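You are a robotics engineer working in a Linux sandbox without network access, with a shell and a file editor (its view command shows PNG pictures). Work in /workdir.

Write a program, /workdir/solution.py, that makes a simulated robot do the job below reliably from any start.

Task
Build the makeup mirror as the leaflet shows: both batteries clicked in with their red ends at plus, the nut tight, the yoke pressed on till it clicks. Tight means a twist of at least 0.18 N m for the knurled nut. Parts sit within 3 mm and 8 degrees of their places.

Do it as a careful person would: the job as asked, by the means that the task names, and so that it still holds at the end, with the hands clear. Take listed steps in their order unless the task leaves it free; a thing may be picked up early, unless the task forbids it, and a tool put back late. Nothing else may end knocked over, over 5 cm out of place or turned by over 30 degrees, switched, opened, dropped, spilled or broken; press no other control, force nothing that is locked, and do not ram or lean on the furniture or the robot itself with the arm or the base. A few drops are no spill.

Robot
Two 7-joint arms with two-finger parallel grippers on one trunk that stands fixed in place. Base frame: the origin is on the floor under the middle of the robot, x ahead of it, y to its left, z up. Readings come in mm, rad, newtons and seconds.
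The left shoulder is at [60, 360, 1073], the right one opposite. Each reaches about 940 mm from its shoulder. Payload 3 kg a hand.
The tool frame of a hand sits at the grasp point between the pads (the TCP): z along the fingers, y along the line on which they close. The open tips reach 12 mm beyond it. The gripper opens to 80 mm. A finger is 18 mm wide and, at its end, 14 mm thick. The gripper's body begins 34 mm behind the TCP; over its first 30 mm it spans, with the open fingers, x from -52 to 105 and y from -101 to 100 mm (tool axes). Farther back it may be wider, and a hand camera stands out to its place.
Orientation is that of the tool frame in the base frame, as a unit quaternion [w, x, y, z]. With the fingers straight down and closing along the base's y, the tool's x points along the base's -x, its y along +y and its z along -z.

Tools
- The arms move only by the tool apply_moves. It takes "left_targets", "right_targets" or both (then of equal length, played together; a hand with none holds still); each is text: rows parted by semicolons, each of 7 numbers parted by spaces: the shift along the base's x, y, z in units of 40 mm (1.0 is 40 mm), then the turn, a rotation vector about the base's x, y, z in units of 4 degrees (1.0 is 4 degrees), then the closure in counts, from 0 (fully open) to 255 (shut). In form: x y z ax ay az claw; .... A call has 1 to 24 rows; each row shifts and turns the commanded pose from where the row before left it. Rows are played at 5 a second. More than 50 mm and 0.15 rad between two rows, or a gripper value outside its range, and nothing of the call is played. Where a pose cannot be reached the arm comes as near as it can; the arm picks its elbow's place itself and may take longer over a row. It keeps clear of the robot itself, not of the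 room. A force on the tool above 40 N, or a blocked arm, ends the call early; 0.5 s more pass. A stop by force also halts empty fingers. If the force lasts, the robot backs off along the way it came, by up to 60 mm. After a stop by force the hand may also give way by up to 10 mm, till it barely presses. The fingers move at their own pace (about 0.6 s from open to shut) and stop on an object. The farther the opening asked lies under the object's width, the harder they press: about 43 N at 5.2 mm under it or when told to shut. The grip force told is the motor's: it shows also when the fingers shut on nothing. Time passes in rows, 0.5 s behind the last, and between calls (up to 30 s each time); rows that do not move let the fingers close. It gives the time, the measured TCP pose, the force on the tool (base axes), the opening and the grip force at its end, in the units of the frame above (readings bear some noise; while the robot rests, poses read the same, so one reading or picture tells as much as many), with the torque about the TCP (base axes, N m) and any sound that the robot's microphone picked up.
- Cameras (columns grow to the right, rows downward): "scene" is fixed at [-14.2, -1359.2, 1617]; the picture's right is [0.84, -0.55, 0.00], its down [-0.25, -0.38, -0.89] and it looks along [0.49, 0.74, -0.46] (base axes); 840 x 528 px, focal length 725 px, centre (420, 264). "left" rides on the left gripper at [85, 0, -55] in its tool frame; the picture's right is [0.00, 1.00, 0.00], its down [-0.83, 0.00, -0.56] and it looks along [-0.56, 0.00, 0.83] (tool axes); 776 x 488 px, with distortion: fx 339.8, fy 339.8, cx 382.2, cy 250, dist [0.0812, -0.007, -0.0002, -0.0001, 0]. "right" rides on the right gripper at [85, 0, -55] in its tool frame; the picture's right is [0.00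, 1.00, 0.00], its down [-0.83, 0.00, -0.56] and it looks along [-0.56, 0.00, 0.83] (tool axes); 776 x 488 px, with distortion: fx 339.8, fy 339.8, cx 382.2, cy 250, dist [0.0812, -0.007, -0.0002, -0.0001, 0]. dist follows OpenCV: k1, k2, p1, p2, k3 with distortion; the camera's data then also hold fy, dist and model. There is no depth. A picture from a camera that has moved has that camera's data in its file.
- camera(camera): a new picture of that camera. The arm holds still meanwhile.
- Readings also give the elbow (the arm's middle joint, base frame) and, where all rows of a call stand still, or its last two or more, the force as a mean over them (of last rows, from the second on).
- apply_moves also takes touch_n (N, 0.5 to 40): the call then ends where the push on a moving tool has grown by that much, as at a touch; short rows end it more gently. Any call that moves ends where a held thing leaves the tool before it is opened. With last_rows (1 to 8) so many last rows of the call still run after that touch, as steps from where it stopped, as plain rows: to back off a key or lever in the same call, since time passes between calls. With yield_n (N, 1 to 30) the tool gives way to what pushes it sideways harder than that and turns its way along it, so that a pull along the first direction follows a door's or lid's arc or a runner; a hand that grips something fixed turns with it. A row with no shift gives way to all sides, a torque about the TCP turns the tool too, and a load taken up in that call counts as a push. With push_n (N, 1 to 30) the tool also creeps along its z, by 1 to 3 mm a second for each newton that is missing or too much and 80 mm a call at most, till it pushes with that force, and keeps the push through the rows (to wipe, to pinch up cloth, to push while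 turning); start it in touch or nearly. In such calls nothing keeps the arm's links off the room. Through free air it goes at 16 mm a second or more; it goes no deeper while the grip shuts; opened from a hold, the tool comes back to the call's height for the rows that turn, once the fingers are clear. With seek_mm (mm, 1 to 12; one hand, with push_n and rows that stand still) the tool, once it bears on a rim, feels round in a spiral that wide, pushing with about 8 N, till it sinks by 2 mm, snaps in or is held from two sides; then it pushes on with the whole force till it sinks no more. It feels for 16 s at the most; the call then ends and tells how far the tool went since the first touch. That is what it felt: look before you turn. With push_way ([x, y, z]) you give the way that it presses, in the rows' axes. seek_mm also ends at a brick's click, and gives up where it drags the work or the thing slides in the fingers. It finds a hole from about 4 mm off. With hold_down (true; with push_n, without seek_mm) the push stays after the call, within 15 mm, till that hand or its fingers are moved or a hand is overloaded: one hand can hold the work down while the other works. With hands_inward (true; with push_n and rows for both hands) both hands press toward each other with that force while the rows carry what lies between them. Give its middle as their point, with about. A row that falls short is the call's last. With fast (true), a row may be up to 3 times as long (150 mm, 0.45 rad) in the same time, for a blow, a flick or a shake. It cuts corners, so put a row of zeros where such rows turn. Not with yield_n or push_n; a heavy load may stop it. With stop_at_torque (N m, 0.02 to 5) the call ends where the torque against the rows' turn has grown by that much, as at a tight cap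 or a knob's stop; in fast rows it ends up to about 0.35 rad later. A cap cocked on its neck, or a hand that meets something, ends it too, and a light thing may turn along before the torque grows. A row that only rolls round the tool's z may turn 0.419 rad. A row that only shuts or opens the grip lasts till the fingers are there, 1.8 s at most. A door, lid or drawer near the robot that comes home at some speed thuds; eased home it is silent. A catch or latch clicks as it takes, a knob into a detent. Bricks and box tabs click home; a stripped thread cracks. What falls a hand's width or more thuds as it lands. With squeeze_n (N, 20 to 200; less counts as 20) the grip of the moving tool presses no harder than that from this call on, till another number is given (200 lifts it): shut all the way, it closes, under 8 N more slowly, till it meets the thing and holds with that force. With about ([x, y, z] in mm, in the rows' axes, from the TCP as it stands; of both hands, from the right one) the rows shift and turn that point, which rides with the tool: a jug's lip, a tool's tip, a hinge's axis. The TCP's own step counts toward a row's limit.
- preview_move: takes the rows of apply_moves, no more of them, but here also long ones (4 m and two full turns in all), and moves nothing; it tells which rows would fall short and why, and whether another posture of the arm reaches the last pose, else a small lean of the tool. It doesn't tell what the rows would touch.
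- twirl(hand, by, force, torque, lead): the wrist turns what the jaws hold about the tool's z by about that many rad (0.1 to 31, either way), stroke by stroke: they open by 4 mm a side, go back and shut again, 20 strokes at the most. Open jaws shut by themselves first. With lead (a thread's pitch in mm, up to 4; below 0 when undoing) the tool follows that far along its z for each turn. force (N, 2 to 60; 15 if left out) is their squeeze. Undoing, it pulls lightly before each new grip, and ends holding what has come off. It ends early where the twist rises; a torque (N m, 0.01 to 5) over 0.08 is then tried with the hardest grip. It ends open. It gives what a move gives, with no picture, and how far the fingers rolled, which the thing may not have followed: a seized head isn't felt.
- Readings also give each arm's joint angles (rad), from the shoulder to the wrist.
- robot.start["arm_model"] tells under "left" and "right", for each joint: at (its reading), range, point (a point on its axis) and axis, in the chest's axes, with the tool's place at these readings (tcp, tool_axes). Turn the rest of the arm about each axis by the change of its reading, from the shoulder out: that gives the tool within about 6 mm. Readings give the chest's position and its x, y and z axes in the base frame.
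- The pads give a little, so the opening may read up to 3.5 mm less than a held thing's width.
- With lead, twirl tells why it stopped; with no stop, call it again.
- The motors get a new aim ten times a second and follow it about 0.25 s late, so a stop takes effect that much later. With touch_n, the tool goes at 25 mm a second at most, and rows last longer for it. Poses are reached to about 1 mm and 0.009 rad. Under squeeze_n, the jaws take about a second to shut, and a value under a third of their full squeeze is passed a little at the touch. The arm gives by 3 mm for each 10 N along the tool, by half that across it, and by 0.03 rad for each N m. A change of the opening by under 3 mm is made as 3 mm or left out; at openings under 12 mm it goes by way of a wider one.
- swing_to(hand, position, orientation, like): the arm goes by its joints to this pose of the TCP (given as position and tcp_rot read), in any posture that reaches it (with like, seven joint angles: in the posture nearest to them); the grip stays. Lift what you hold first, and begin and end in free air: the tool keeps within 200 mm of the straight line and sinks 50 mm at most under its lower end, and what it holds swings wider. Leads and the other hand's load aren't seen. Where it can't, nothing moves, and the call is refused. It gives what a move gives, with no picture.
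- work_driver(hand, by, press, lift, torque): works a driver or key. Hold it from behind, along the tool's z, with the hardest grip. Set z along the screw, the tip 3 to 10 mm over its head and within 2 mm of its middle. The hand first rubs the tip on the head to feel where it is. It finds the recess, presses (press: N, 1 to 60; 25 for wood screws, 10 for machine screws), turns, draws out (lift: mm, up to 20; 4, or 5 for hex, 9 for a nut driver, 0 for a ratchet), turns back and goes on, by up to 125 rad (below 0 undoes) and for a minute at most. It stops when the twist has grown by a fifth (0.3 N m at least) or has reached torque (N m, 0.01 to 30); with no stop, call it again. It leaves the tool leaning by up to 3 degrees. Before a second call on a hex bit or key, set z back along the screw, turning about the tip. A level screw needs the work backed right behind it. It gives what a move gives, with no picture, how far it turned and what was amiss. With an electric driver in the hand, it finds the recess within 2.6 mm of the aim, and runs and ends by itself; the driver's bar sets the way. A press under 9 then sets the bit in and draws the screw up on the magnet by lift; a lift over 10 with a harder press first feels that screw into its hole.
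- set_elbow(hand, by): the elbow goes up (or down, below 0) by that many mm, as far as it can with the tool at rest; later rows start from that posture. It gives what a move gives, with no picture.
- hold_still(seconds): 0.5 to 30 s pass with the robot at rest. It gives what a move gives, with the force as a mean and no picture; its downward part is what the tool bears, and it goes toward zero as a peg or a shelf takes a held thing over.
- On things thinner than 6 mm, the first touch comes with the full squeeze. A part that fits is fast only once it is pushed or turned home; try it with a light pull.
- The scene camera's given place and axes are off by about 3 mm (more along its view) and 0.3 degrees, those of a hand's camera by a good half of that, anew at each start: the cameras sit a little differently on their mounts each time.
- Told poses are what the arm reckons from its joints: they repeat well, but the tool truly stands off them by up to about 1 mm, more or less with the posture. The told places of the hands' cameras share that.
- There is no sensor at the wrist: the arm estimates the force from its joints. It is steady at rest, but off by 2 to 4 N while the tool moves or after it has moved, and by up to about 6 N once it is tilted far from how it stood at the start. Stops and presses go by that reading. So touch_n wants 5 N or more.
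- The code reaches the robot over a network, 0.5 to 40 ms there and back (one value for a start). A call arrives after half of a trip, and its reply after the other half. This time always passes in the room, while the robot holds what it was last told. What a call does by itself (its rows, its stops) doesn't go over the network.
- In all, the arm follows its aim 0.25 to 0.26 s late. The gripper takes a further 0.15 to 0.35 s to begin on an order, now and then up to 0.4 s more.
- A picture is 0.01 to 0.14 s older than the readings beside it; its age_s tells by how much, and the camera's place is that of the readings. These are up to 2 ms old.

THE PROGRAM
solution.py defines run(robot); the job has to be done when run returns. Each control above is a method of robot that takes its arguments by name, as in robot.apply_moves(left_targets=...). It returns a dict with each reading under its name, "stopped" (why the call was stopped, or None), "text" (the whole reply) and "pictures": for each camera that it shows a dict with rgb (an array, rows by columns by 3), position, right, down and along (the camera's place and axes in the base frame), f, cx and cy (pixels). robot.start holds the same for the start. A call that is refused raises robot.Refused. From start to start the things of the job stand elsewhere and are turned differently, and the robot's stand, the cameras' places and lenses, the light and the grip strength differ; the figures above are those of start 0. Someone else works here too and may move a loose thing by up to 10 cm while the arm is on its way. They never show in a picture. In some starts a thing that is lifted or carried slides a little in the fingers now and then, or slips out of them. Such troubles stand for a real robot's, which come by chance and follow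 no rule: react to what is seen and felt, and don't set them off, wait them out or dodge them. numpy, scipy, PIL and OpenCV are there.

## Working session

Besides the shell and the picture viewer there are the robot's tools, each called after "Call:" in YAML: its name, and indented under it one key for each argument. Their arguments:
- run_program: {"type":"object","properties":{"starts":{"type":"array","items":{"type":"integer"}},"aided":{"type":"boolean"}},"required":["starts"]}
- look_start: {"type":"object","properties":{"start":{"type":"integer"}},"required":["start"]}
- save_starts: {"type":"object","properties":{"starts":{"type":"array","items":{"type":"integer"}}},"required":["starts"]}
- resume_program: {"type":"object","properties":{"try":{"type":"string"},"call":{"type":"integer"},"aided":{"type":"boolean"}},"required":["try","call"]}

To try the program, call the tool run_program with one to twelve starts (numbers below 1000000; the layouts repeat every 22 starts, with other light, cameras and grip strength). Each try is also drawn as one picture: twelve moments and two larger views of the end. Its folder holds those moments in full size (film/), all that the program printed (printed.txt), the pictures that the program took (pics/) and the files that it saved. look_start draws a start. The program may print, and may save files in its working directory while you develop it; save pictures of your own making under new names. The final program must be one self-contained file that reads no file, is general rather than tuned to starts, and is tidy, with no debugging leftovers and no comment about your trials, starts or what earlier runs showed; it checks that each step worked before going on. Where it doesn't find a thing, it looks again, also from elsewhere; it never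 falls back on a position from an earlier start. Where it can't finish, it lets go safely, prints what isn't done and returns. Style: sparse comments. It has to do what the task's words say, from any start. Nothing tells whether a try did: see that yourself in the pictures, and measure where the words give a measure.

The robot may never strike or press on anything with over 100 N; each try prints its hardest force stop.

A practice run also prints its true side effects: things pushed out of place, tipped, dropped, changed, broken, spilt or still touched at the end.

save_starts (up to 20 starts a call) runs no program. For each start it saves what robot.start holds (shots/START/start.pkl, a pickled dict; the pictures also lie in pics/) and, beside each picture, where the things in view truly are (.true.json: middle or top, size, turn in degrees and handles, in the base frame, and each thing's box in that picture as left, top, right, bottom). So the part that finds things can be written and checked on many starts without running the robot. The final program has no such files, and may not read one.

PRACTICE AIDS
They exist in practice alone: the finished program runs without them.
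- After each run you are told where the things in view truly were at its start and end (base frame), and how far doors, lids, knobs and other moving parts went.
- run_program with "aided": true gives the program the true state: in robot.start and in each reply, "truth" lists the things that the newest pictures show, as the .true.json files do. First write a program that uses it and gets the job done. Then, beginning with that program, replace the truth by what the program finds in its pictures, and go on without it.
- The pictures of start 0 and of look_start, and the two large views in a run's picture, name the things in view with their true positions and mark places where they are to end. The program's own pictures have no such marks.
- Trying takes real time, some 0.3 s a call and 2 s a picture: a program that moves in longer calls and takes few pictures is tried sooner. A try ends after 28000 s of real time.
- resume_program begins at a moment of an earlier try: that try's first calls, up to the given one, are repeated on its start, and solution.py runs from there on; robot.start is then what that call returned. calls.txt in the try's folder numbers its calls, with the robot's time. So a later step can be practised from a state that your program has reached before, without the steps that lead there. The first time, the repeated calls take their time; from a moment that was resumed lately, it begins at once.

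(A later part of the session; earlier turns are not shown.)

```bash
cd /workdir; cat dev/src/c_plan.py
```

```text
# ---------------------------------------------------------------- grips and room to move

HAND = [Box((-20.5, 20.5), (-101, 101), (-60, -34)), Box((-28, 28), (-101, 101), (-105, -60)),
        Box((-52, -20), (-17, 17), (-82, -45)), Box((78, 112), (-18, 18), (-82, -50)),
        Box((20, 55), (-9, 9), (-100, -80)), Box((55, 85), (-9, 9), (-92, -70)), Box((-48, 48), (-48, 48), (-260, -105))]
HAND_CORNERS = np.concatenate([grid_of(*box.limits) for box in HAND])
FAR = 32.0
NOTHING = np.zeros((0, 3))
Grip = collections.namedtuple("Grip", "cost pose width fits", defaults=[True])
Plan = collections.namedtuple("Plan", "cost grip")
Relay = collections.namedtuple("Relay", "cost grip place ways")


def distance_to(boxes, T, points):
    limits, points = np.array([box.limits for box in boxes]), T[:3, :3].T @ points.T - (T[:3, 3] @ T[:3, :3])[:, None]
    points = points[:, ((points > limits[..., :1].min(0) - FAR) & (points < limits[..., 1:].max(0) + FAR)).all(0)]
    beyond = np.maximum(limits[..., :1] - points, points - limits[..., 1:])
    return (norm(np.maximum(beyond, 0), axis=1) + np.minimum(beyond.max(1), 0)).min(initial=FAR)


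def distance_to_limb(end, direction, length, radius, points):
    points = points[points[:, 2] > end[2] - 2 * radius - FAR]
    along = np.clip((end - points) @ direction, 0, length)
    return min(norm(points - end + along[:, None] * direction, axis=1).min(initial=math.inf), end[2] - TABLE) - radius


def stand(x, y, z, rotation=np.eye(3)):
    return frame((x, y, z), rotation)


def at_height(T, z):
    return stand(*T[:2, 3], z, T[:3, :3])


def grip_at(height, lean, ahead=0.0, yaw=0.0):
    rotation = hand(yaw, lean)
    return frame(height * Z + ahead * rotation[:, 2], rotation)


def kind(key):
    return key.rstrip(" 12")


def laid_at(name, T, spot):
    """The pose with the turn of T in which a part lies on the table with its middle over a spot."""
    T = shifted(T, spot - middle_of(name, T))
    return shifted(T, (TABLE - apply(T, SKINS[name])[:, 2].min()) * Z)


@dataclass
class Part:
    """seat is the part's height in the base. grips are in the part's frame and hold for each of its turns; with those that
    fit, it can be put on. lays are its ways to lie on the table, each with the turns from which it settles into that.
    doubt is how far it may settle in the fingers."""
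    seat: float
    grips: list
    turns: list
    lays: list
    doubt: tuple = (1.5, 0.5, 2.5, 1.5, 4, 1.5)


def first(option):
    return option[0]


WALL = 4.0
SAME = frame()
ANY_YAW = spins(Z, range(0, 360, 15))
HALF_TURN = spins(Z, (0, 180))
ROLLED = spins(X, range(-60, 61, 5))
SIDEWAYS = frame(rotation=ON_ITS_SIDE)
FLIPS = {name: stand(0, 0, height, turn(X, 180)) for name, height in (("cover", 0), ("column", 24.9), ("nut", 11.9), ("head", 0))}
POST_GRIPS = [stand(68.5 * s, 13 * t, -43, hand(90 * t, lean)) for s in SIDES for t in SIDES for lean in (35, 38, 45, 52)]
BATTERY_GRIPS = [Grip(abs(lean) / 10 + 5 * (ahead < -8) + abs(aside), grip_at(0, lean, ahead, 90) @ stand(aside, 0, 0), 49.5)
                 for lean in range(-20, 41, 10) for ahead, aside in ((-8, 0), (-12, 0), (-9, -5), (-9, 5))]
BATTERY_GRIPS += [Grip(cost + abs(x) / 10 + lean / 10, stand(x, 0, height + math.sqrt(lean) / 2, hand(0, lean)), width, False)
                  for cost, height, width in ((4, 7, 13.6), (6, 11.5, 13.6), (12, 16.5, 10.5))
                  for x in (-19, -10, 0, 10, 19) for lean in (0, 15, 30)]
COVER_GRIPS = [Grip((lean - 42) / 3, shifted(grip_at(43.5, lean), 1.3 * X), 26.6) for lean in (42, 47)]
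COVER_GRIPS += [Grip(3, grip_at(41, lean), 26.6, False) for lean in (0, 20)]
COVER_GRIPS += [Grip(8, FLIPS["cover"] @ stand(0, 62.5 * s, -2, hand(0, lean)), WALL, False) for s in SIDES for lean in (0, 42)]
YOKE_GRIPS = [Grip(0, grip_at(17, 0, yaw=yaw), 20.9) for yaw in (-19, 19)]
YOKE_GRIPS += [Grip(4, shifted(grip_at(81, lean, -11, 90), 68 * s * X), 16.4, False) for s in SIDES for lean in (-45, -55)]
YOKE_GRIPS += [Grip(6 + abs(lean) / 20, frame(yoke_arc(angle), turn(Y, -angle) @ turn(X, roll)) @ grip_at(0, lean, -5 - abs(lean) / 11, yaw), 7.8, False)
               for angle in (25, 45, 65) for roll in range(0, 360, 30) for lean in (-45, 0, 45) for yaw in (0, 180)]
HEAD_GRIPS = [Grip(max(lean / 10, -lean / 6) + abs(around) / 15, frame(turn(Y, around) @ (47 * Z), hand(0, lean)), 16.0)
              for lean in range(-50, 51, 10) for around in (0, 20, 40, -20, -40) if lean * around >= 0]
HEAD_GRIPS += [Grip(8, frame(turn(Y, around) @ (47 * Z), hand(0, lean)), 16.0, False)
               for around in (-60, 60) for lean in (around / 2, around, around * 1.5)]
HEAD_GRIPS += [Grip(12, frame(rotation=turn(X, 90)) @ stand(x, 0, z, hand(yaw, lean)), 14.6, False)
               for x, z, yaw, lean in ((73.8, 7.8, 0, 45), (71, 7.5, 0, 22), (68.5, 5.5, 0, 0), (68.5, 5.5, 180, 0))]
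HEAD_TURNS = HALF_TURN + [FLIPS["head"] @ spin for spin in HALF_TURN]
PARTS = {
    "base": Part(0, [Grip(lean / 10, grip_at(84, lean), 11.8) for lean in (0, 15, 30, 45)], ANY_YAW, [(SAME, ANY_YAW)]),
    "battery": Part(27, BATTERY_GRIPS, HALF_TURN, [(SAME, ROLLED)], (0.8, 0.5, 1.5, 2, 2, 2)),
    "cover": Part(16, COVER_GRIPS, ANY_YAW, [(lay, ANY_YAW) for lay in (SAME, SIDEWAYS, FLIPS["cover"])]),
    "column": Part(55, [Grip(lean / 10, grip_at(24 + lean / 15, lean), 21.1) for lean in (0, 15, 30)]
                   + [Grip(8, grip_at(16, lean, -8), 21.1) for lean in (-45, -55)] + [Grip(8, grip_at(13, -89, -4), 21.1, False)],
                   ANY_YAW + [FLIPS["column"] @ spin for spin in ANY_YAW], [(SAME, ANY_YAW), (SIDEWAYS, ANY_YAW)]),
    "nut": Part(80, [Grip(abs(lean) / 10 + 4 * (lean < 0), grip_at(14 + abs(lean) / 15, lean), 31.0) for lean in (0, 15, 30, -27)]
                + [Grip(8, grip_at(7, lean, -10), 31.0) for lean in (-45, -55)] + [Grip(8, grip_at(6, -90, -4), 31.0, False)],
                ANY_YAW + [FLIPS["nut"] @ spin for spin in ANY_YAW],
                [(SAME, ANY_YAW), (SIDEWAYS, [tip @ spin for tip in spins(Y, (0, -12, 12)) for spin in ANY_YAW]), (FLIPS["nut"], ANY_YAW)]),
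    "yoke": Part(94, YOKE_GRIPS, HALF_TURN, [(SAME, HALF_TURN), (frame(rotation=turn(X, 91.4)), HALF_TURN)], (1.5, 0.5, 2.5, 2, 4, 3)),
    "head": Part(179, HEAD_GRIPS, HEAD_TURNS, [(lay, HEAD_TURNS) for lay in spins(Y, (0, 45)) + spins(X, [90])]),
}


def hold_of(name, grip):
    """The part's pose in the hand. The column and the head are alike either way up: their top is toward the hand."""
    hold = inv(grip)
    return hold @ FLIPS[name] if name in ("column", "head") and hold[2, 2] > 0 else hold


class Table:
    """What is known to lie where, and what the hands can do there."""

    def __init__(self):
        self.loose, self.lost, self.fitted, self.mishaps, self.wall, self.views = {}, set(), [], [], 480.0, []

    @property
    def base(self):
        return self.loose["base"]

    def has(self, name):
        return any(name == fitted for fitted, _ in self.fitted)

    def skin(self, key):
        things = [(kind(key), SAME)] + self.fitted * (key == "base")
        return np.concatenate([apply(self.loose[key] @ T, SKINS[name]) for name, T in things])

    def obstacles(self, *without):
        return np.concatenate([self.skin(key) for key in self.loose if key not in without] + [np.zeros((1, 3))])

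    def room(self, arm, T, width, points, gripped=NOTHING):
        """The least gap between the arm and the points, the table or the wall; only the fingers may touch gripped."""
        wrist, forearm, pin, _, _ = arm.posture(T)
        corners, tips = apply(T, HAND_CORNERS), apply(T, mirrored((9, width / 2 + 14, 12)))
        return min(distance_to(HAND, T, points), distance_to(HAND, T, gripped), distance_to(fingers(width), T, points),
                   distance_to_limb(wrist, forearm, 250, 70, points), distance_to_limb(wrist + 70 * pin, forearm, 120, 60, points),
                   corners[:, 2].min() - TABLE, 4 * (tips[:, 2].min() - TABLE), self.wall - corners[:, 1].max(), self.wall - wrist[1] - 130)

    def effort(self, arm, T, width, points, gripped=NOTHING, grace=0):
        """The cost of coming down to a pose; infinite where it is out of reach or in the way of something."""
        if T[2, 2] > -0.45:
            return math.inf
        slack = min(arm.slack(T), arm.slack(lifted(T, 70)))
        room = math.inf if slack >= -2 * grace else -math.inf
        for up in (0, 12, 30, 55):
            if room >= -grace:
                room = min(room, self.room(arm, lifted(T, up), width, points, gripped))
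        if room < -grace:
            return math.inf
        _, _, _, bend, roll = arm.posture(T)
        distrust = sum(6 * math.exp(-sum(gap(T, mishap)) / 20) for mishap in self.mishaps)
        return (4 * math.exp(-slack / 15) + 8 * math.exp(-room / 4) + max(0, 30 - bend) / 10
                + abs(roll - arm.posture(arm.pose).roll) / 400 + distrust)

    def widest(self, arm, poses, width, points):
        """The widest opening round a part's width for which the fingers have room at the poses."""
        openings = [min(OPEN, width + extra) for extra in (OPEN, 28, 17, 9)]
        return next((opening for opening in openings if all(self.room(arm, T, opening, points) > 3 for T in poses)), openings[-1])

    def grips_on(self, arm, key, T, fitting=False):
        """The grips that a hand can take on a part that lies at T, with all their costs."""
        name, points = kind(key), self.obstacles(key)
        gripped = apply(T, SKINS[name])
        for grip in PARTS[name].grips:
            turned = []
            for spin in PARTS[name].turns if grip.fits or not fitting else ():
                pose = T @ spin @ grip.pose
                if pose[2, 2] < -0.5 and abs(pose[2, 1]) < (0.4 if grip.fits and name != "head" else 0.75):
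                    cost = grip.cost + 20 * abs(pose[2, 1]) + self.effort(arm, pose, grip.width + 9, points, gripped)
                    turned.append(grip._replace(cost=cost, pose=spin @ grip.pose))
            yield from (each for each in sorted(turned, key=first)[:5] if each.cost < math.inf)

    def placings(self, arm, hold, width, targets, points, grace=0):
        """(cost, target) for the targets at which a part that is held so can be let go, the easiest first."""
        options = [(self.effort(arm, target @ inv(hold), width + 8, points, grace=grace), target) for target in targets]
        return sorted((option for option in options if option[0] < math.inf), key=first)

    def plan_move(self, arm, key, T, grips, targets):
        """The easiest of the grips on a part at T that also serves to put it at one of the targets."""
        points, queue = self.obstacles(key), [(grip.cost + 4, grip, None) for grip in grips]
        while queue:
            queue.sort(key=first)
            cost, grip, goal = queue.pop(0)
            if goal is None:
                hold = hold_of(kind(key), grip.pose)
                queue += [(grip.cost + more, grip, target @ inv(hold)) for more, target in self.placings(arm, hold, grip.width, targets, points)[:2]]
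            elif arm.reaches(T @ grip.pose, goal):
                log('plan', arm.side, key, '%.1f' % cost, 'w', grip.width, *['yaw %.0f tilt %.0f' % (tilt_and_yaw(H)[1], np.degrees(norm(tilt_and_yaw(H)[0]))) for H in (T @ grip.pose, goal)])  #D
                return Plan(cost, grip)
        return Plan(math.inf, None)

    def handy(self, T, points, spare):
        """Whether the right hand can do all the work on a base that stands there."""
        arm, radial = self.right, heading(T[:3, 3] - self.right.shoulder)
        poses = [stand(*T[:2, 3], TABLE + height, hand(radial)) for height in (90, 270)]
        if not self.has("cover"):
            poses += [T @ stand(0, side * SLOT, height) @ grip_at(0, 10, -8, 90 * side) for side in SIDES for height in (38, 90)]
        if min(map(arm.slack, poses)) < spare:
            return False
        poses += [stand(*T[:2, 3], TABLE + 94, hand(radial + yaw)) for yaw in range(-100, 201, 30)]
        return all(self.room(arm, pose, 60, points) > spare for pose in poses)

    def shoves(self, arm, key):
        """(cost, hand pose, shift) for the pushes with shut fingers that take a thing along a free way."""
        skin, points, middle = self.skin(key), self.obstacles(key), middle_of(kind(key), self.loose[key])
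        nearby, radius = cKDTree(points), norm((skin - middle)[:, :2], axis=1).max()
        for way in ring(1, 0, 18):
            lane = skin[(abs((skin - middle) @ np.cross(Z, way)) < 9) & (skin[:, 2] < skin[:, 2].min() + 45)]
            touching = [(nearby.query(skin + far * way + 5 * Z, distance_upper_bound=4)[0] < 4).sum() for far in range(0, 121, 10)]
            for far in (40, 80, 120) if len(lane) else ():
                goal = middle + far * way
                if max(touching[:far // 10 + 1]) > touching[0] + 8 or not self.is_bare(goal, radius + 25):
                    break
                back, shift, options = lane[np.argmin(lane @ way)], (far + 10) * way, []
                start = middle + ((back - middle) @ way - 22) * way
                for yaw, lean in itertools.product(range(0, 360, 30), (0, 22, 45)):
                    pose = stand(*start[:2], max(back[2] + 6, TABLE + 17), hand(heading(way) + yaw, lean))
                    cost = self.effort(arm, pose, 0, np.r_[points, skin]) + lean / 10 + 3 * bool(yaw % 90)
                    for k in (1, 0.5):
                        cost += cost < math.inf and self.effort(arm, shifted(pose, k * shift), 0, points)
                    options.append((cost, pose, shift))
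                if min(options, key=first)[0] < math.inf and norm((goal - self.right.shoulder)[:2]) < 770:
                    yield min(options, key=first)

    def plan_shove(self, arm, key):
        """The push, of a part or of the base beside it, that leaves most room for gripping the part: the thing, a pose and a shift."""
        plans = []
        for pushed in (key, "base"):
            before = self.loose[pushed]
            for cost, pose, shift in list(self.shoves(arm, pushed)):
                self.loose[pushed] = shifted(before, shift - 10 * unit(shift))
                if pushed != key and not self.handy(self.base, self.obstacles("base"), 3):
                    continue
                room = cKDTree(self.obstacles(key)[:, :2]).query(self.skin(key)[:, :2])[0].min()
                apart = cKDTree(self.skin("base")[:, :2]).query(self.skin(key)[:, :2])[0].min()
                grips = self.grips_on(self.right, key, self.loose[key])
                plans.append((cost / 2 + 5 * (pushed != key) + min([grip.cost for grip in grips] + [50]) - (min(room, 60) + min(apart, 120)) / 6, pushed, pose, shift))
            self.loose[pushed] = before
        log('shoves', [(round(p[0]), p[1], f1(p[3][:2])) for p in sorted(plans, key=first)[:4]])  #D
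        return next((plan[1:] for plan in sorted(plans, key=first)[:8] if arm.reaches(plan[2], shifted(*plan[2:]))), None)

    def gauge(self, arm, load):
        """A function that tells the clearance of the hand, and of the held part's skin if there is one, at a pose."""
        points, width = self.obstacles(), OPEN if load is None else arm.width
        nearby = cKDTree(points)

        def clearance(T):
            room = self.room(arm, T, width, points)
            if load is None:
                return room
            carried = apply(T, load)
            return min(room, nearby.query(carried, distance_upper_bound=2 * FAR)[0].min() / 1.6, carried[:, 2].min() - TABLE)

        return clearance

    def plan_way(self, arm, goal, load=None, onward=()):
        """Poses that lead to the goal over what is in the way, and leave the arm fit for the onward poses.

        A load goes no higher than it must, and not toward the table's edge."""
        start, clearance, ways = arm.pose, self.gauge(arm, load), []

        def clear_height(T):
            lowest = max(T[2, 3], TABLE + 165) if load is None or "base" in self.lost else TABLE + 35
            heights, rooms = lowest + np.arange(0, 330, 15), []
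            while len(rooms) < len(heights) and max(rooms, default=0) <= 16:
                T = at_height(T, heights[len(rooms)])
                rooms.append(min(clearance(T), arm.slack(T) + 25))
            return heights[np.argmax(rooms)]

        def drawn_in(T, by, upright):
            x, y, z = T[:3, 3] + by * unit((arm.shoulder - T[:3, 3]) * (1, 1, 0))
            return stand(x if load is None else max(x, min(T[0, 3], 590)), y, z, hand(tilt_and_yaw(T)[1]) if upright else T[:3, :3])

        for other_way, upright, inward in itertools.product((False, True), (False, True), (0, 70, 140)):
            near, far = drawn_in(start, inward, upright), drawn_in(goal, inward, upright)
            track = arm.route(near, far, 30, other_way)
            track = [start] + (arm.route(start, near, 30) + track + arm.route(far, goal, 30) if inward or upright else track)
            heights, index = np.array([clear_height(T) for T in track]), np.arange(len(track))
            heights[[0, -1]] = np.maximum(heights[[0, -1]], (start[2, 3], goal[2, 3]))
            heights = (heights - 30 * np.maximum(abs(index - index[:, None]) - 1, 0)).max(1)
            track = [at_height(T, height) for T, height in zip(track, heights)]
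            up, down = (arm.route(a, b) if gap(a, b)[0] > 0.01 else [] for a, b in ((start, track[0]), (track[-1], goal)))
            poses = up + track[1:] + down
            least, misses = min(map(clearance, track)), arm.misses(poses)
            if least > 0 and 0 not in misses:
                ways.append((min(least - 12, 0) - 5 * len(misses) - 20 * (not arm.reaches(*onward, by=poses)), poses))
                if ways[-1][0] == 0:
                    log('way', other_way, upright, inward, round(least), heights[::2].round())  #D
                    return poses
        if not ways:
            raise Trouble("there is no free way")
        log('way poor', [round(way[0]) for way in ways])  #D
        return max(ways, key=first)[1]

    def is_bare(self, spot, radius, nearby=None):
        """Whether a round spot is on the table, with none of the nearby points on it."""
        if nearby and nearby.query(spot[:2])[0] < radius:
            return False
        edge = ring(radius, TABLE, 16) + (*spot[:2], 0)
        return all(any(view.sample("no wood", point[None]) < 0.5 for view in self.views if view.sees(point[None])[0])
                   for point in edge[edge[:, 0] < 600])

    def places(self, key, T, near, openness=0.5):
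        """(pose, ways to let go) for laying a part from T on bare table, the nearest and most open spots first; upright stays upright."""
        name, taken, nearby = kind(key), [], cKDTree(self.obstacles(key)[:, :2])
        radius = max(30, norm(SKINS[name] - SKINS[name].mean(0), axis=1).max()) + 20
        spots = grid_of(range(500, 821, 15), range(-520, 300, 15), 0)
        rooms = np.minimum(nearby.query(spots[:, :2])[0], radius + 80)
        for spot in spots[np.argsort(norm((spots - near)[:, :2], axis=1) - openness * rooms)]:
            in_reach = norm((spot - self.right.shoulder)[:2]) < (830 if name == "cover" else 760)
            if "base" in self.lost and norm((spot - self.base[:3, 3])[:2]) < 170 + radius:
                continue
            if in_reach and all(norm(spot - old) > 45 for old in taken) and self.is_bare(spot, radius, nearby):
                taken.append(spot)
                for lay, turns in PARTS[name].lays[:1 if T[2, 2] > 0.95 else None]:
                    for spin in spins(Z, (0,) if turns is ANY_YAW and abs(lay[2, 2]) > 0.99 else range(0, 360, 45)):
                        yield laid_at(name, spin @ lay, spot), [laid_at(name, spin @ lay @ each, spot) for each in turns]

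    def find_wall(self):
        """The wall on the left runs along the table's edge."""
        view, ys = self.views[0], np.arange(380, 700, 5)
        wood = [y for y in ys if view.sample("wood", grid_of(range(620, 800, 15), y, TABLE)) > 0.5]
        self.wall = max(wood, default=440) + 20.0
        log('wall', self.wall)  #D
```

```bash
cd /workdir; sed -n 1,420p dev/src/d_job.py
```

```text
# ---------------------------------------------------------------- looking

LOOKOUTS = {"left": (150,), "right": (-130, -460)}
PARKED = {"left": stand(530, 150, 1380, hand(0)), "right": stand(500, -480, 1120, hand(0))}
BATTERIES = "battery 1", "battery 2"


class Watcher(Table):
    """Moves the cameras about and keeps track of the things."""

    def __init__(self, robot):
        super().__init__()
        self.robot = robot
        self.left, self.right = Arm(robot, "left"), Arm(robot, "right")
        self.arm, self.searches = self.left, 0
        self.held = self.grip = self.hold = self.first_hold = self.aim = None

    def use(self, arm):
        if arm is not self.arm:
            self.park()
            self.arm = arm

    def park(self):
        self.arm.opening = OPEN
        self.travel(PARKED[self.arm.side])

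    @property
    def load(self):
        return apply(self.hold, SKINS[kind(self.held)]) if self.held else None

    @property
    def slipped(self):
        return self.held and abs(self.arm.width - self.grip.width) > min(3, self.grip.width / 2)

    def travel(self, goal, *onward):
        if abs(self.arm.read("joint angles")[4]) > 2.2:
            self.arm.untwist()
        poses = self.plan_way(self.arm, goal, self.load, onward)
        poses = drop_test(self, poses)  #D
        stopped = poses and self.arm.play(poses)
        if stopped:
            raise Trouble(stopped)
        if max(gap(self.arm.pose, goal)) > 3:
            self.arm.go(goal)

    def survey(self):
        self.views = []
        for arm in (self.left, self.right):
            self.use(arm)
            pictures = [self.robot.start["pictures"][arm.side]]
            for y in LOOKOUTS[arm.side]:
                arm.go(stand(570, y, 1030, hand(0, 12)))
                pictures.insert(0, arm.look().picture)
            for picture in pictures[::-1]:
                if not arm.calibrated:
                    arm.calibrate(picture)
            self.views += [arm.view_of(picture) for picture in pictures]
            arm.wood = wood_colour(arm.view_of(pictures[0]))
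        self.find_wall()
        for name, stance in LAID_OUT.items():
            found = sightings(name, [stance], self.views)
            for i, key in enumerate(BATTERIES if name == "battery" else (name,)):
                if i < len(found):
                    self.note(key, found[i])
                elif name != "leaflet":
                    self.lost.add(key)
            if found and name in ("leaflet", "base", "head", "yoke"):
                for view in self.views:
                    view.cover.append((SOLIDS[name], found[0]))
        if not self.lost.intersection(BATTERIES):
            first, second = (self.loose[key] for key in BATTERIES)
            self.loose["battery rest"] = frame((first + second)[:3, 3] / 2, first[:3, :3])

    def note(self, key, T):
        on_rest = key in ("yoke", "head") and T[2, 2] > 0.99 and abs((T - LAID_OUT[key].pose)[2, 3]) < 5
        for each in (key, key + " rest") if on_rest else (key,):
            self.loose[each] = T
            self.lost.discard(each)
        note_pose('note', key, T, self.robot)  #D

    def look(self):
        view = self.arm.look()
        if self.held:
            self.check_hold(view)
        return view

    def check_hold(self, view):
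        """Measures how the part lies in the fingers, also if it has slid down in them, and hides it in the view."""
        name = kind(self.held)
        if self.slipped:
            raise Trouble(f"the {name} slipped out")
        solids, doubt, expected = SOLIDS[name], np.array(PARTS[name].doubt), view.tool @ self.first_hold
        T, share = fit(solids, expected, [view], doubt, view.tool, 12)
        slides = [fit(solids, shifted(expected, -drop * Z), [view], doubt * (1.5, 1, 1.5, 1, 2, 1), view.tool, 30)[0] for drop in (4, 11, 18, 25)]
        slid, slid_share = best(fit(solids, slid, [view], doubt, view.tool) for slid in slides)
        log('hold', name, '%.2f %.2f' % (share, slid_share), f1(six_of(inv(view.tool) @ T @ inv(self.first_hold))), f1(six_of(inv(view.tool) @ slid @ inv(self.first_hold))))  #D
        note_fit(name, view, expected, T, share)  #D
        if slid_share > share + 0.1:
            T, share = slid, slid_share
        if share > 0.3:
            self.hold = inv(view.tool) @ T
            if max(gap(self.hold, self.first_hold)) > 4:
                self.first_hold = self.hold
        note_pose('held', name, view.tool @ self.hold, self.robot)  #D
        view.cover.append((solids, view.tool @ self.hold))

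    def look_at(self, point, distance, bearing=0, slanted=False):
        """Takes a picture of a point from about that far and that side; gives None where the arm has no room for it."""
        arm, clearance = self.arm, self.gauge(self.arm, self.load)
        tries = [(1, 20), (1, 5), (1, -10), (1.3, 5), (1.3, -10), (1.3, -25), (1.8, -25)]
        for farther, lean in [(1, -5)] * slanted + tries:
            T = frame(rotation=hand(heading(point - arm.shoulder) + bearing, lean))
            T = shifted(T, point - apply(T @ arm.mount, farther * distance * np.array([0, -0.1, 1])))
            if arm.slack(T) > 10 and clearance(T) > 25:
                arm.opening = 0 if self.held else OPEN
                self.travel(T)
                return self.look()
        return None

    def see_base(self):
        """A picture from where the hand is, or from above if its camera points past the base."""
        view = self.look()
        if view.pose[2, 2] > -0.65:
            view = self.look_at(apply(self.base, 80 * Z), 280) or view
        return view

    def model(self, key):
        """A thing's solids; the base's include what is fitted on it, as far as that shows."""
        if key != "base":
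            return SOLIDS[kind(key)] + HEAD * (key == "head rest" and "head" in self.loose)
        solids = BASE[:1] + ROD if self.has("cover") else BASE
        if self.has("cover") and not self.has("yoke"):
            solids = solids + BLADE
        return solids + [solid.raised(T[2, 3]) for name, T in self.fitted if name not in ("battery", "head") for solid in SOLIDS[name]]

    def find(self, key):
        """Looks for a thing however it lies: first where it was, then all over the table, and from several sides."""
        self.use(self.right)
        name, stances, below = kind(key), FALLEN[kind(key)], 0
        supports = cKDTree(self.obstacles(*self.lost))
        if key == "base" and self.has("cover"):
            below, supports = PARTS["cover"].seat, None
            name, stances = "cover", [Stance(COVER_COLOURS, on_table(below, self.base[:3, :3]))]
        known = [(kind(other), T) for other, T in self.loose.items() if other not in self.lost]
        if "base" not in self.lost:
            known += [(other, self.base @ T) for other, T in self.fitted]
        cover = [(SOLIDS[other], T) for other, T in known if other in ("leaflet", "head", "yoke", "column", name)]
        spots = [(*self.loose[key][:2, 3], TABLE)] if key in self.loose else []
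        self.searches += 1
        side = 23 * self.searches % 60 - 30
        for spot in np.array(spots + [(700, y, TABLE) for y in (-100, -450, 220)]):
            views = []
            for bearings in ((-60, 0, 60), (120, -120)):
                for bearing in bearings:
                    view = self.look_at(spot, 330, side + bearing, bearing != 0)
                    if view:
                        view.cover += cover
                        views.append(view)
                for T in sightings(name, stances, views, [(v - 270, v + 270) for v in spot[:2]], supports)[:3] if views else ():
                    if all(norm(middle_of(name, T) - middle_of(name, taken)) > 10 for other, taken in known if other == name):
                        if self.confirm(key, shifted(T, -below * Z), views, side + 30):
                            return
        raise Trouble(f"the {kind(key)} was not found")

    def confirm(self, key, T, views, bearing):
        """Takes a closer look at a sighting from another side, and notes its pose if it holds."""
        before, self.loose[key] = self.loose.get(key), T
        middle = middle_of(kind(key), T)
        close = self.look_at(middle, 220, bearing, True) or self.look_at(middle, 220)
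        if close:
            flat, leaning = (fit(self.model(key), T, [close] + views, spread, frame(middle), 14) for spread in (ON_TABLE, ANYHOW))
            log('confirm %.2f %.2f' % (flat[1], leaning[1]))  #D
            leans = norm(six_of(leaning[0] @ inv(T))[3:5]) > 4 and leaning[1] > flat[1] + 0.03
            T, share = leaning if leans and key not in ("base", "head rest") else flat
            note_fit(key, close, self.loose[key], T, share)  #D
            if share > 0.4:
                self.note(key, settled(kind(key), levelled(kind(key), T)))
                return True
        del self.loose[key]
        if before is not None:
            self.loose[key] = before
        return False

    def locate(self, keys):
        for key in self.lost.intersection(keys):
            self.find(key)

    def measure(self, key, view, limit, spread=ON_TABLE, yaws=(0,)):
        """Refits a loose thing in a view, where it is expected within the limit."""
        before = self.loose[key]
        for wide in (1, 3):
            doubt = np.multiply(spread, (wide, wide, 1, 1, 1, 1))
            T, share = best(fit(self.model(key), before @ spin, [view], doubt, upright_pivot(before), 14 * wide) for spin in spins(Z, yaws))
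            if share > 0.38:
                break
        note_fit(key, view, before, T, share, self.model(key))  #D
        note_pose('measure %.2f' % share, key, T, self.robot)  #D
        if share < 0.38 or norm(T[:3, 3] - before[:3, 3]) > limit:
            self.lost.add(key)
            raise Trouble(f"the {kind(key)} is not where it was")
        self.loose[key] = T

    def check_base(self, view):
        self.measure("base", view, 12, (2.5, 2.5, 1, 0.2, 0.2, 1.5), (0,) if self.has("cover") else (0, -5, 5, -10, 10))

    def turn_by_marks(self, views):
        T = fit(BASE[:2], self.base, views, ON_TABLE, search=14)[0]
        marks = grid_of((36, 38.7, 41.5), (-SLOT, SLOT), 16)
        return [(T @ spin, views[-1].sample("red", apply(T @ spin, marks))) for spin in spins(Z, range(0, 360, 2))]

    def turn_by_shape(self, views):
        shape = [solid.raised(PARTS["yoke"].seat) for solid in YOKE] if self.has("yoke") else BLADE
        fits = [fit(shape, self.base @ spin, views, np.array([1, 1, 1, 0.1, 0.1, 8]), shifted(self.base, 108 * Z), 6)
                for spin in spins(Z, range(-90, 90, 10))]
        return [(frame(self.base[:3, 3], turn(Z, heading(T[:, 0]))), share) for T, share in fits]

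    def read_base(self):
        """Finds the base's exact place and turn: by its plus marks, else by the blade or the yoke."""
        self.use(self.right)
        self.locate(["base"])
        covered, views = self.has("cover"), []
        height, distance = (150, 250) if self.has("yoke") else (108, 85) if covered else (20, 250)
        for bearing in (0, 70, 180, -70):
            view = self.look_at(apply(self.base, height * Z), distance, bearing)
            if view is None:
                continue
            views.append(view)
            if covered and not self.has("yoke"):
                self.check_base(view)
            if len(views) > covered:
                T, merit = best(self.turn_by_shape(views) if covered else self.turn_by_marks(views))
                note_pose('turn %.2f' % merit, 'base', T, self.robot)  #D
                if merit > 0.35:
                    self.loose["base"] = T
                    return self.check_base(view)
        self.lost.add("base")
        raise Trouble("the base's turn was not seen")

    def lies_on(self, key, seat, above=3.5):
        """Whether a loose part was last seen at a seat in the base, or up to that much above it."""
        if key not in self.loose or key in self.lost:
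            return False
        name = kind(key)
        T = inv(self.base @ seat) @ self.loose[key]
        T = T @ FLIPS[name] if name in ("column", "head") and T[2, 2] < 0 else T
        axes = (0,) if name == "battery" else (2,) if name in ROUND else (0, 2)
        return norm(T[:2, 3]) < 6 and -6 < T[2, 3] < above and all(T[i, i] > math.cos(math.radians(7)) for i in axes)

    def check_seat(self, key, seat, view):
        """Makes sure by sight that a part which was let go is at its seat."""
        name = kind(key)
        if name != "cover":
            view.cover.append((SOLIDS[name], self.base @ seat))
            self.check_base(view)
            view.cover.pop()
        expected = self.base @ seat
        view.cover.append((ROD + BLADE, self.base))
        aside = 4 if name == "cover" else 1
        T, share = fit(SOLIDS[name], expected, [view], np.array([aside, aside, 3, 2, 2, 2]), search=14)
        note_fit(name, view, expected, T, share)  #D
        log('seat', name, '%.2f' % share, f1(six_of(inv(expected) @ T)))  #D
        if share < 0.38:
            self.lost.add(key)
            raise Trouble(f"the {name} is not on the base")
        if name == "cover" and norm((T - expected)[:3, 3]) < 15:
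            self.loose["base"] = shifted(self.base, (T - expected)[:3, 3] * (1, 1, 0))
        self.note(key, T)
        if not self.lies_on(key, seat):
            raise Trouble(f"the {name} is not seated")

    def count_in(self, key, seat):
        del self.loose[key]
        self.fitted.append((kind(key), seat))
        self.right.clicked = False


# ---------------------------------------------------------------- handling

class Handler(Watcher):
    """Takes, carries and sets down the parts."""

    def follow(self, key, pose, view, limit):
        """Measures a thing anew, and moves a hand pose along with it."""
        before = self.loose[key]
        self.measure(key, view, limit)
        spun = turn(Z, 0 if key in ROUND and abs(before[2, 2]) > 0.99 else six_of(self.loose[key] @ inv(before))[5])
        return frame(spun @ (pose - before)[:3, 3] + (*self.loose[key][:2, 3], before[2, 3]), spun @ pose[:3, :3])

    def pick(self, key, grip):
        arm, name, points = self.arm, kind(key), self.obstacles(key)
        pose = self.aim = self.loose[key] @ grip.pose
        arm.opening = self.widest(arm, [lifted(pose, up) for up in (22, 45, 70, 100)], grip.width, points)
        self.travel(lifted(pose, 70), pose)
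        pose = self.follow(key, pose, arm.look(), 15)
        arm.go(lifted(pose, 22), step=20)
        pose = self.follow(key, pose, arm.look(), 4)
        arm.jaws(min(grip.width + 28, self.widest(arm, [pose, lifted(pose, 11)], grip.width, points)))
        self.lost.add(key)
        arm.go(pose, step=5, within=1.2, touch_n=10)
        width = arm.jaws(0)
        if abs(width - grip.width) > 2:
            raise Trouble(f"the grip on the {name} failed")
        self.lost.discard(key)
        hold = hold_of(name, inv(self.loose.pop(key)) @ pose)
        if name == "yoke" and grip.fits:
            # The pads settle on the nearest flats of the hub.
            askew = wrap(2 * heading(hold[:, 0])) / 2
            hold = frame(rotation=turn(Z, math.copysign(11.25, askew) - askew)) @ hold
        self.held, self.grip, self.hold, self.first_hold, arm.clicked = key, grip._replace(width=width), hold, hold, False
        arm.rise(25, 10)
        self.look()
        if (arm.pose @ hold)[2, 3] - (arm.pose @ self.hold)[2, 3] > 10 and grip.fits:
            arm.lower(25, 7)
            self.release(18)
            raise Trouble(f"the {name} slid in the fingers")

    def release(self, extra):
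        """Lets go; the part counts as lost till it has been seen again."""
        key, self.held = self.held, None
        self.loose[key] = self.arm.pose @ self.hold
        self.lost.add(key)
        self.arm.jaws(min(OPEN, self.grip.width + extra))
        return key

    def set_in(self, pose, slack=6):
        """Lowers the held part till it touches, feels for the way on if it is too high, and makes sure that it went all the way."""
        arm, floor = self.arm, (pose @ self.hold)[2, 3]
        for seeks_left in (2, 1, 0):
            arm.lower(arm.pose[2, 3] - pose[2, 3] + 8, 8, 3)
            log('left to go %.1f' % (arm.pose[2, 3] - pose[2, 3]))  #D
            if arm.pose[2, 3] - pose[2, 3] < 2.5 and arm.width > self.grip.width - 3:
                return
            self.look()
            if (arm.pose @ self.hold)[2, 3] < floor + slack:
                return
            if seeks_left:
                arm.seek()
        raise Trouble(f"the {kind(self.held)} did not go on")

    def choose(self, targets, grace=2):
        """The easiest of the targets at which the held part can be let go, or None."""
        options = self.placings(self.arm, self.hold, self.grip.width, targets, self.obstacles(), grace)
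        return next((target for _, target in options[:5] if self.arm.reaches(target @ inv(self.hold))), None)

    def put_down(self, place, ways):
        arm, name, target = self.arm, kind(self.held), self.choose(ways)
        if target is None:
            raise Trouble(f"the {name} cannot be put down as it is held")
        self.aim = target @ inv(self.hold)
        self.travel(shifted(self.aim, 20 * Z), self.aim)
        self.look()
        pose = target @ inv(self.hold)
        if name == "head" and self.grip.fits:
            self.set_in(pose)
        else:
            arm.go(shifted(pose, 16 * Z), within=1, touch_n=10)
            arm.lower(arm.pose[2, 3] - pose[2, 3] + 2, 10 if name == "base" else 7, 3)
        key = self.release(18)
        if name == "cover" and self.grip.width < 2 * WALL:
            arm.go(arm.pose @ stand(0, 0, -35), step=10)
        arm.go(lifted(arm.pose, 45), step=20)
        arm.jaws(OPEN)
        self.loose[key] = place
        self.measure(key, arm.look(), 15)
        self.loose[key] = at_height(self.loose[key], place[2, 3])
        self.lost.discard(key)

    def put_aside(self):
        """Lays the held part on the table, or the head back on its rest."""
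        self.look()
        options = itertools.islice(self.places(self.held, self.arm.pose @ self.hold, self.arm.pose[:3, 3]), 400)
        if self.held == "head" and self.grip.fits:
            rest = self.loose["head rest"]
            options = itertools.chain([(rest, [rest @ spin for spin in HALF_TURN])], options)
        for place, ways in options:
            if self.choose(ways, 0) is not None:
                return self.put_down(place, ways)
        raise Trouble(f"there is no place for the {kind(self.held)}")

    def plan_fetch(self, key, T, targets):
        return self.plan_move(self.right, key, T, self.grips_on(self.right, key, T, fitting=True), targets)

    def plan_relay(self, arm, key, T, targets, moves, count=240):
        """The first of so many moves that leave a part where and how the right hand can take it well.

        With no number of moves, it is one to any open spot."""
        grips, relays = list(self.grips_on(arm, key, T)), []
        options = self.places(key, T, T[:3, 3]) if moves == 1 else self.places(key, T, (660, -300, 0), 4)
        for place, ways in itertools.islice(options, count if grips else 0):
            if max(gap(place, T)) < (20 if moves else 60) or moves == 1 and not any(self.grips_on(self.right, key, place, fitting=True)):
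                continue
            cost, grip = self.plan_move(arm, key, T, grips, ways)
            if grip and moves:
                onward = self.plan_fetch(key, place, targets) if moves == 1 else self.plan_relay(self.right, key, place, targets, 1, 48)
                cost += onward.cost if onward.cost < 30 * moves else math.inf
            if cost < math.inf:
                relays.append(Relay(cost, grip, place, ways))
            if len(relays) == 4:
                break
        return min(relays, key=first, default=Relay(math.inf, None, None, None))

    def bring_closer(self, key, targets):
        for moves, arm in itertools.product((1, 2, None), (self.right, self.left)):
            if any(self.grips_on(arm, key, self.loose[key])):
                self.use(arm)
                relay = self.plan_relay(arm, key, self.loose[key], targets, moves, 120 if moves == 2 else 240)
                if relay.grip:
                    log('relay', arm.side, moves, round(relay.cost), f1(relay.place[:3, 3]))  #D
                    self.pick(key, relay.grip)
                    return self.put_down(relay.place, relay.ways)
        self.shove(key)

    def shove(self, key):
        """Makes room round a part that no hand can grip."""
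        for arm in (self.right, self.left):
            self.use(arm)
            plan = self.plan_shove(arm, key)
            if plan:
```

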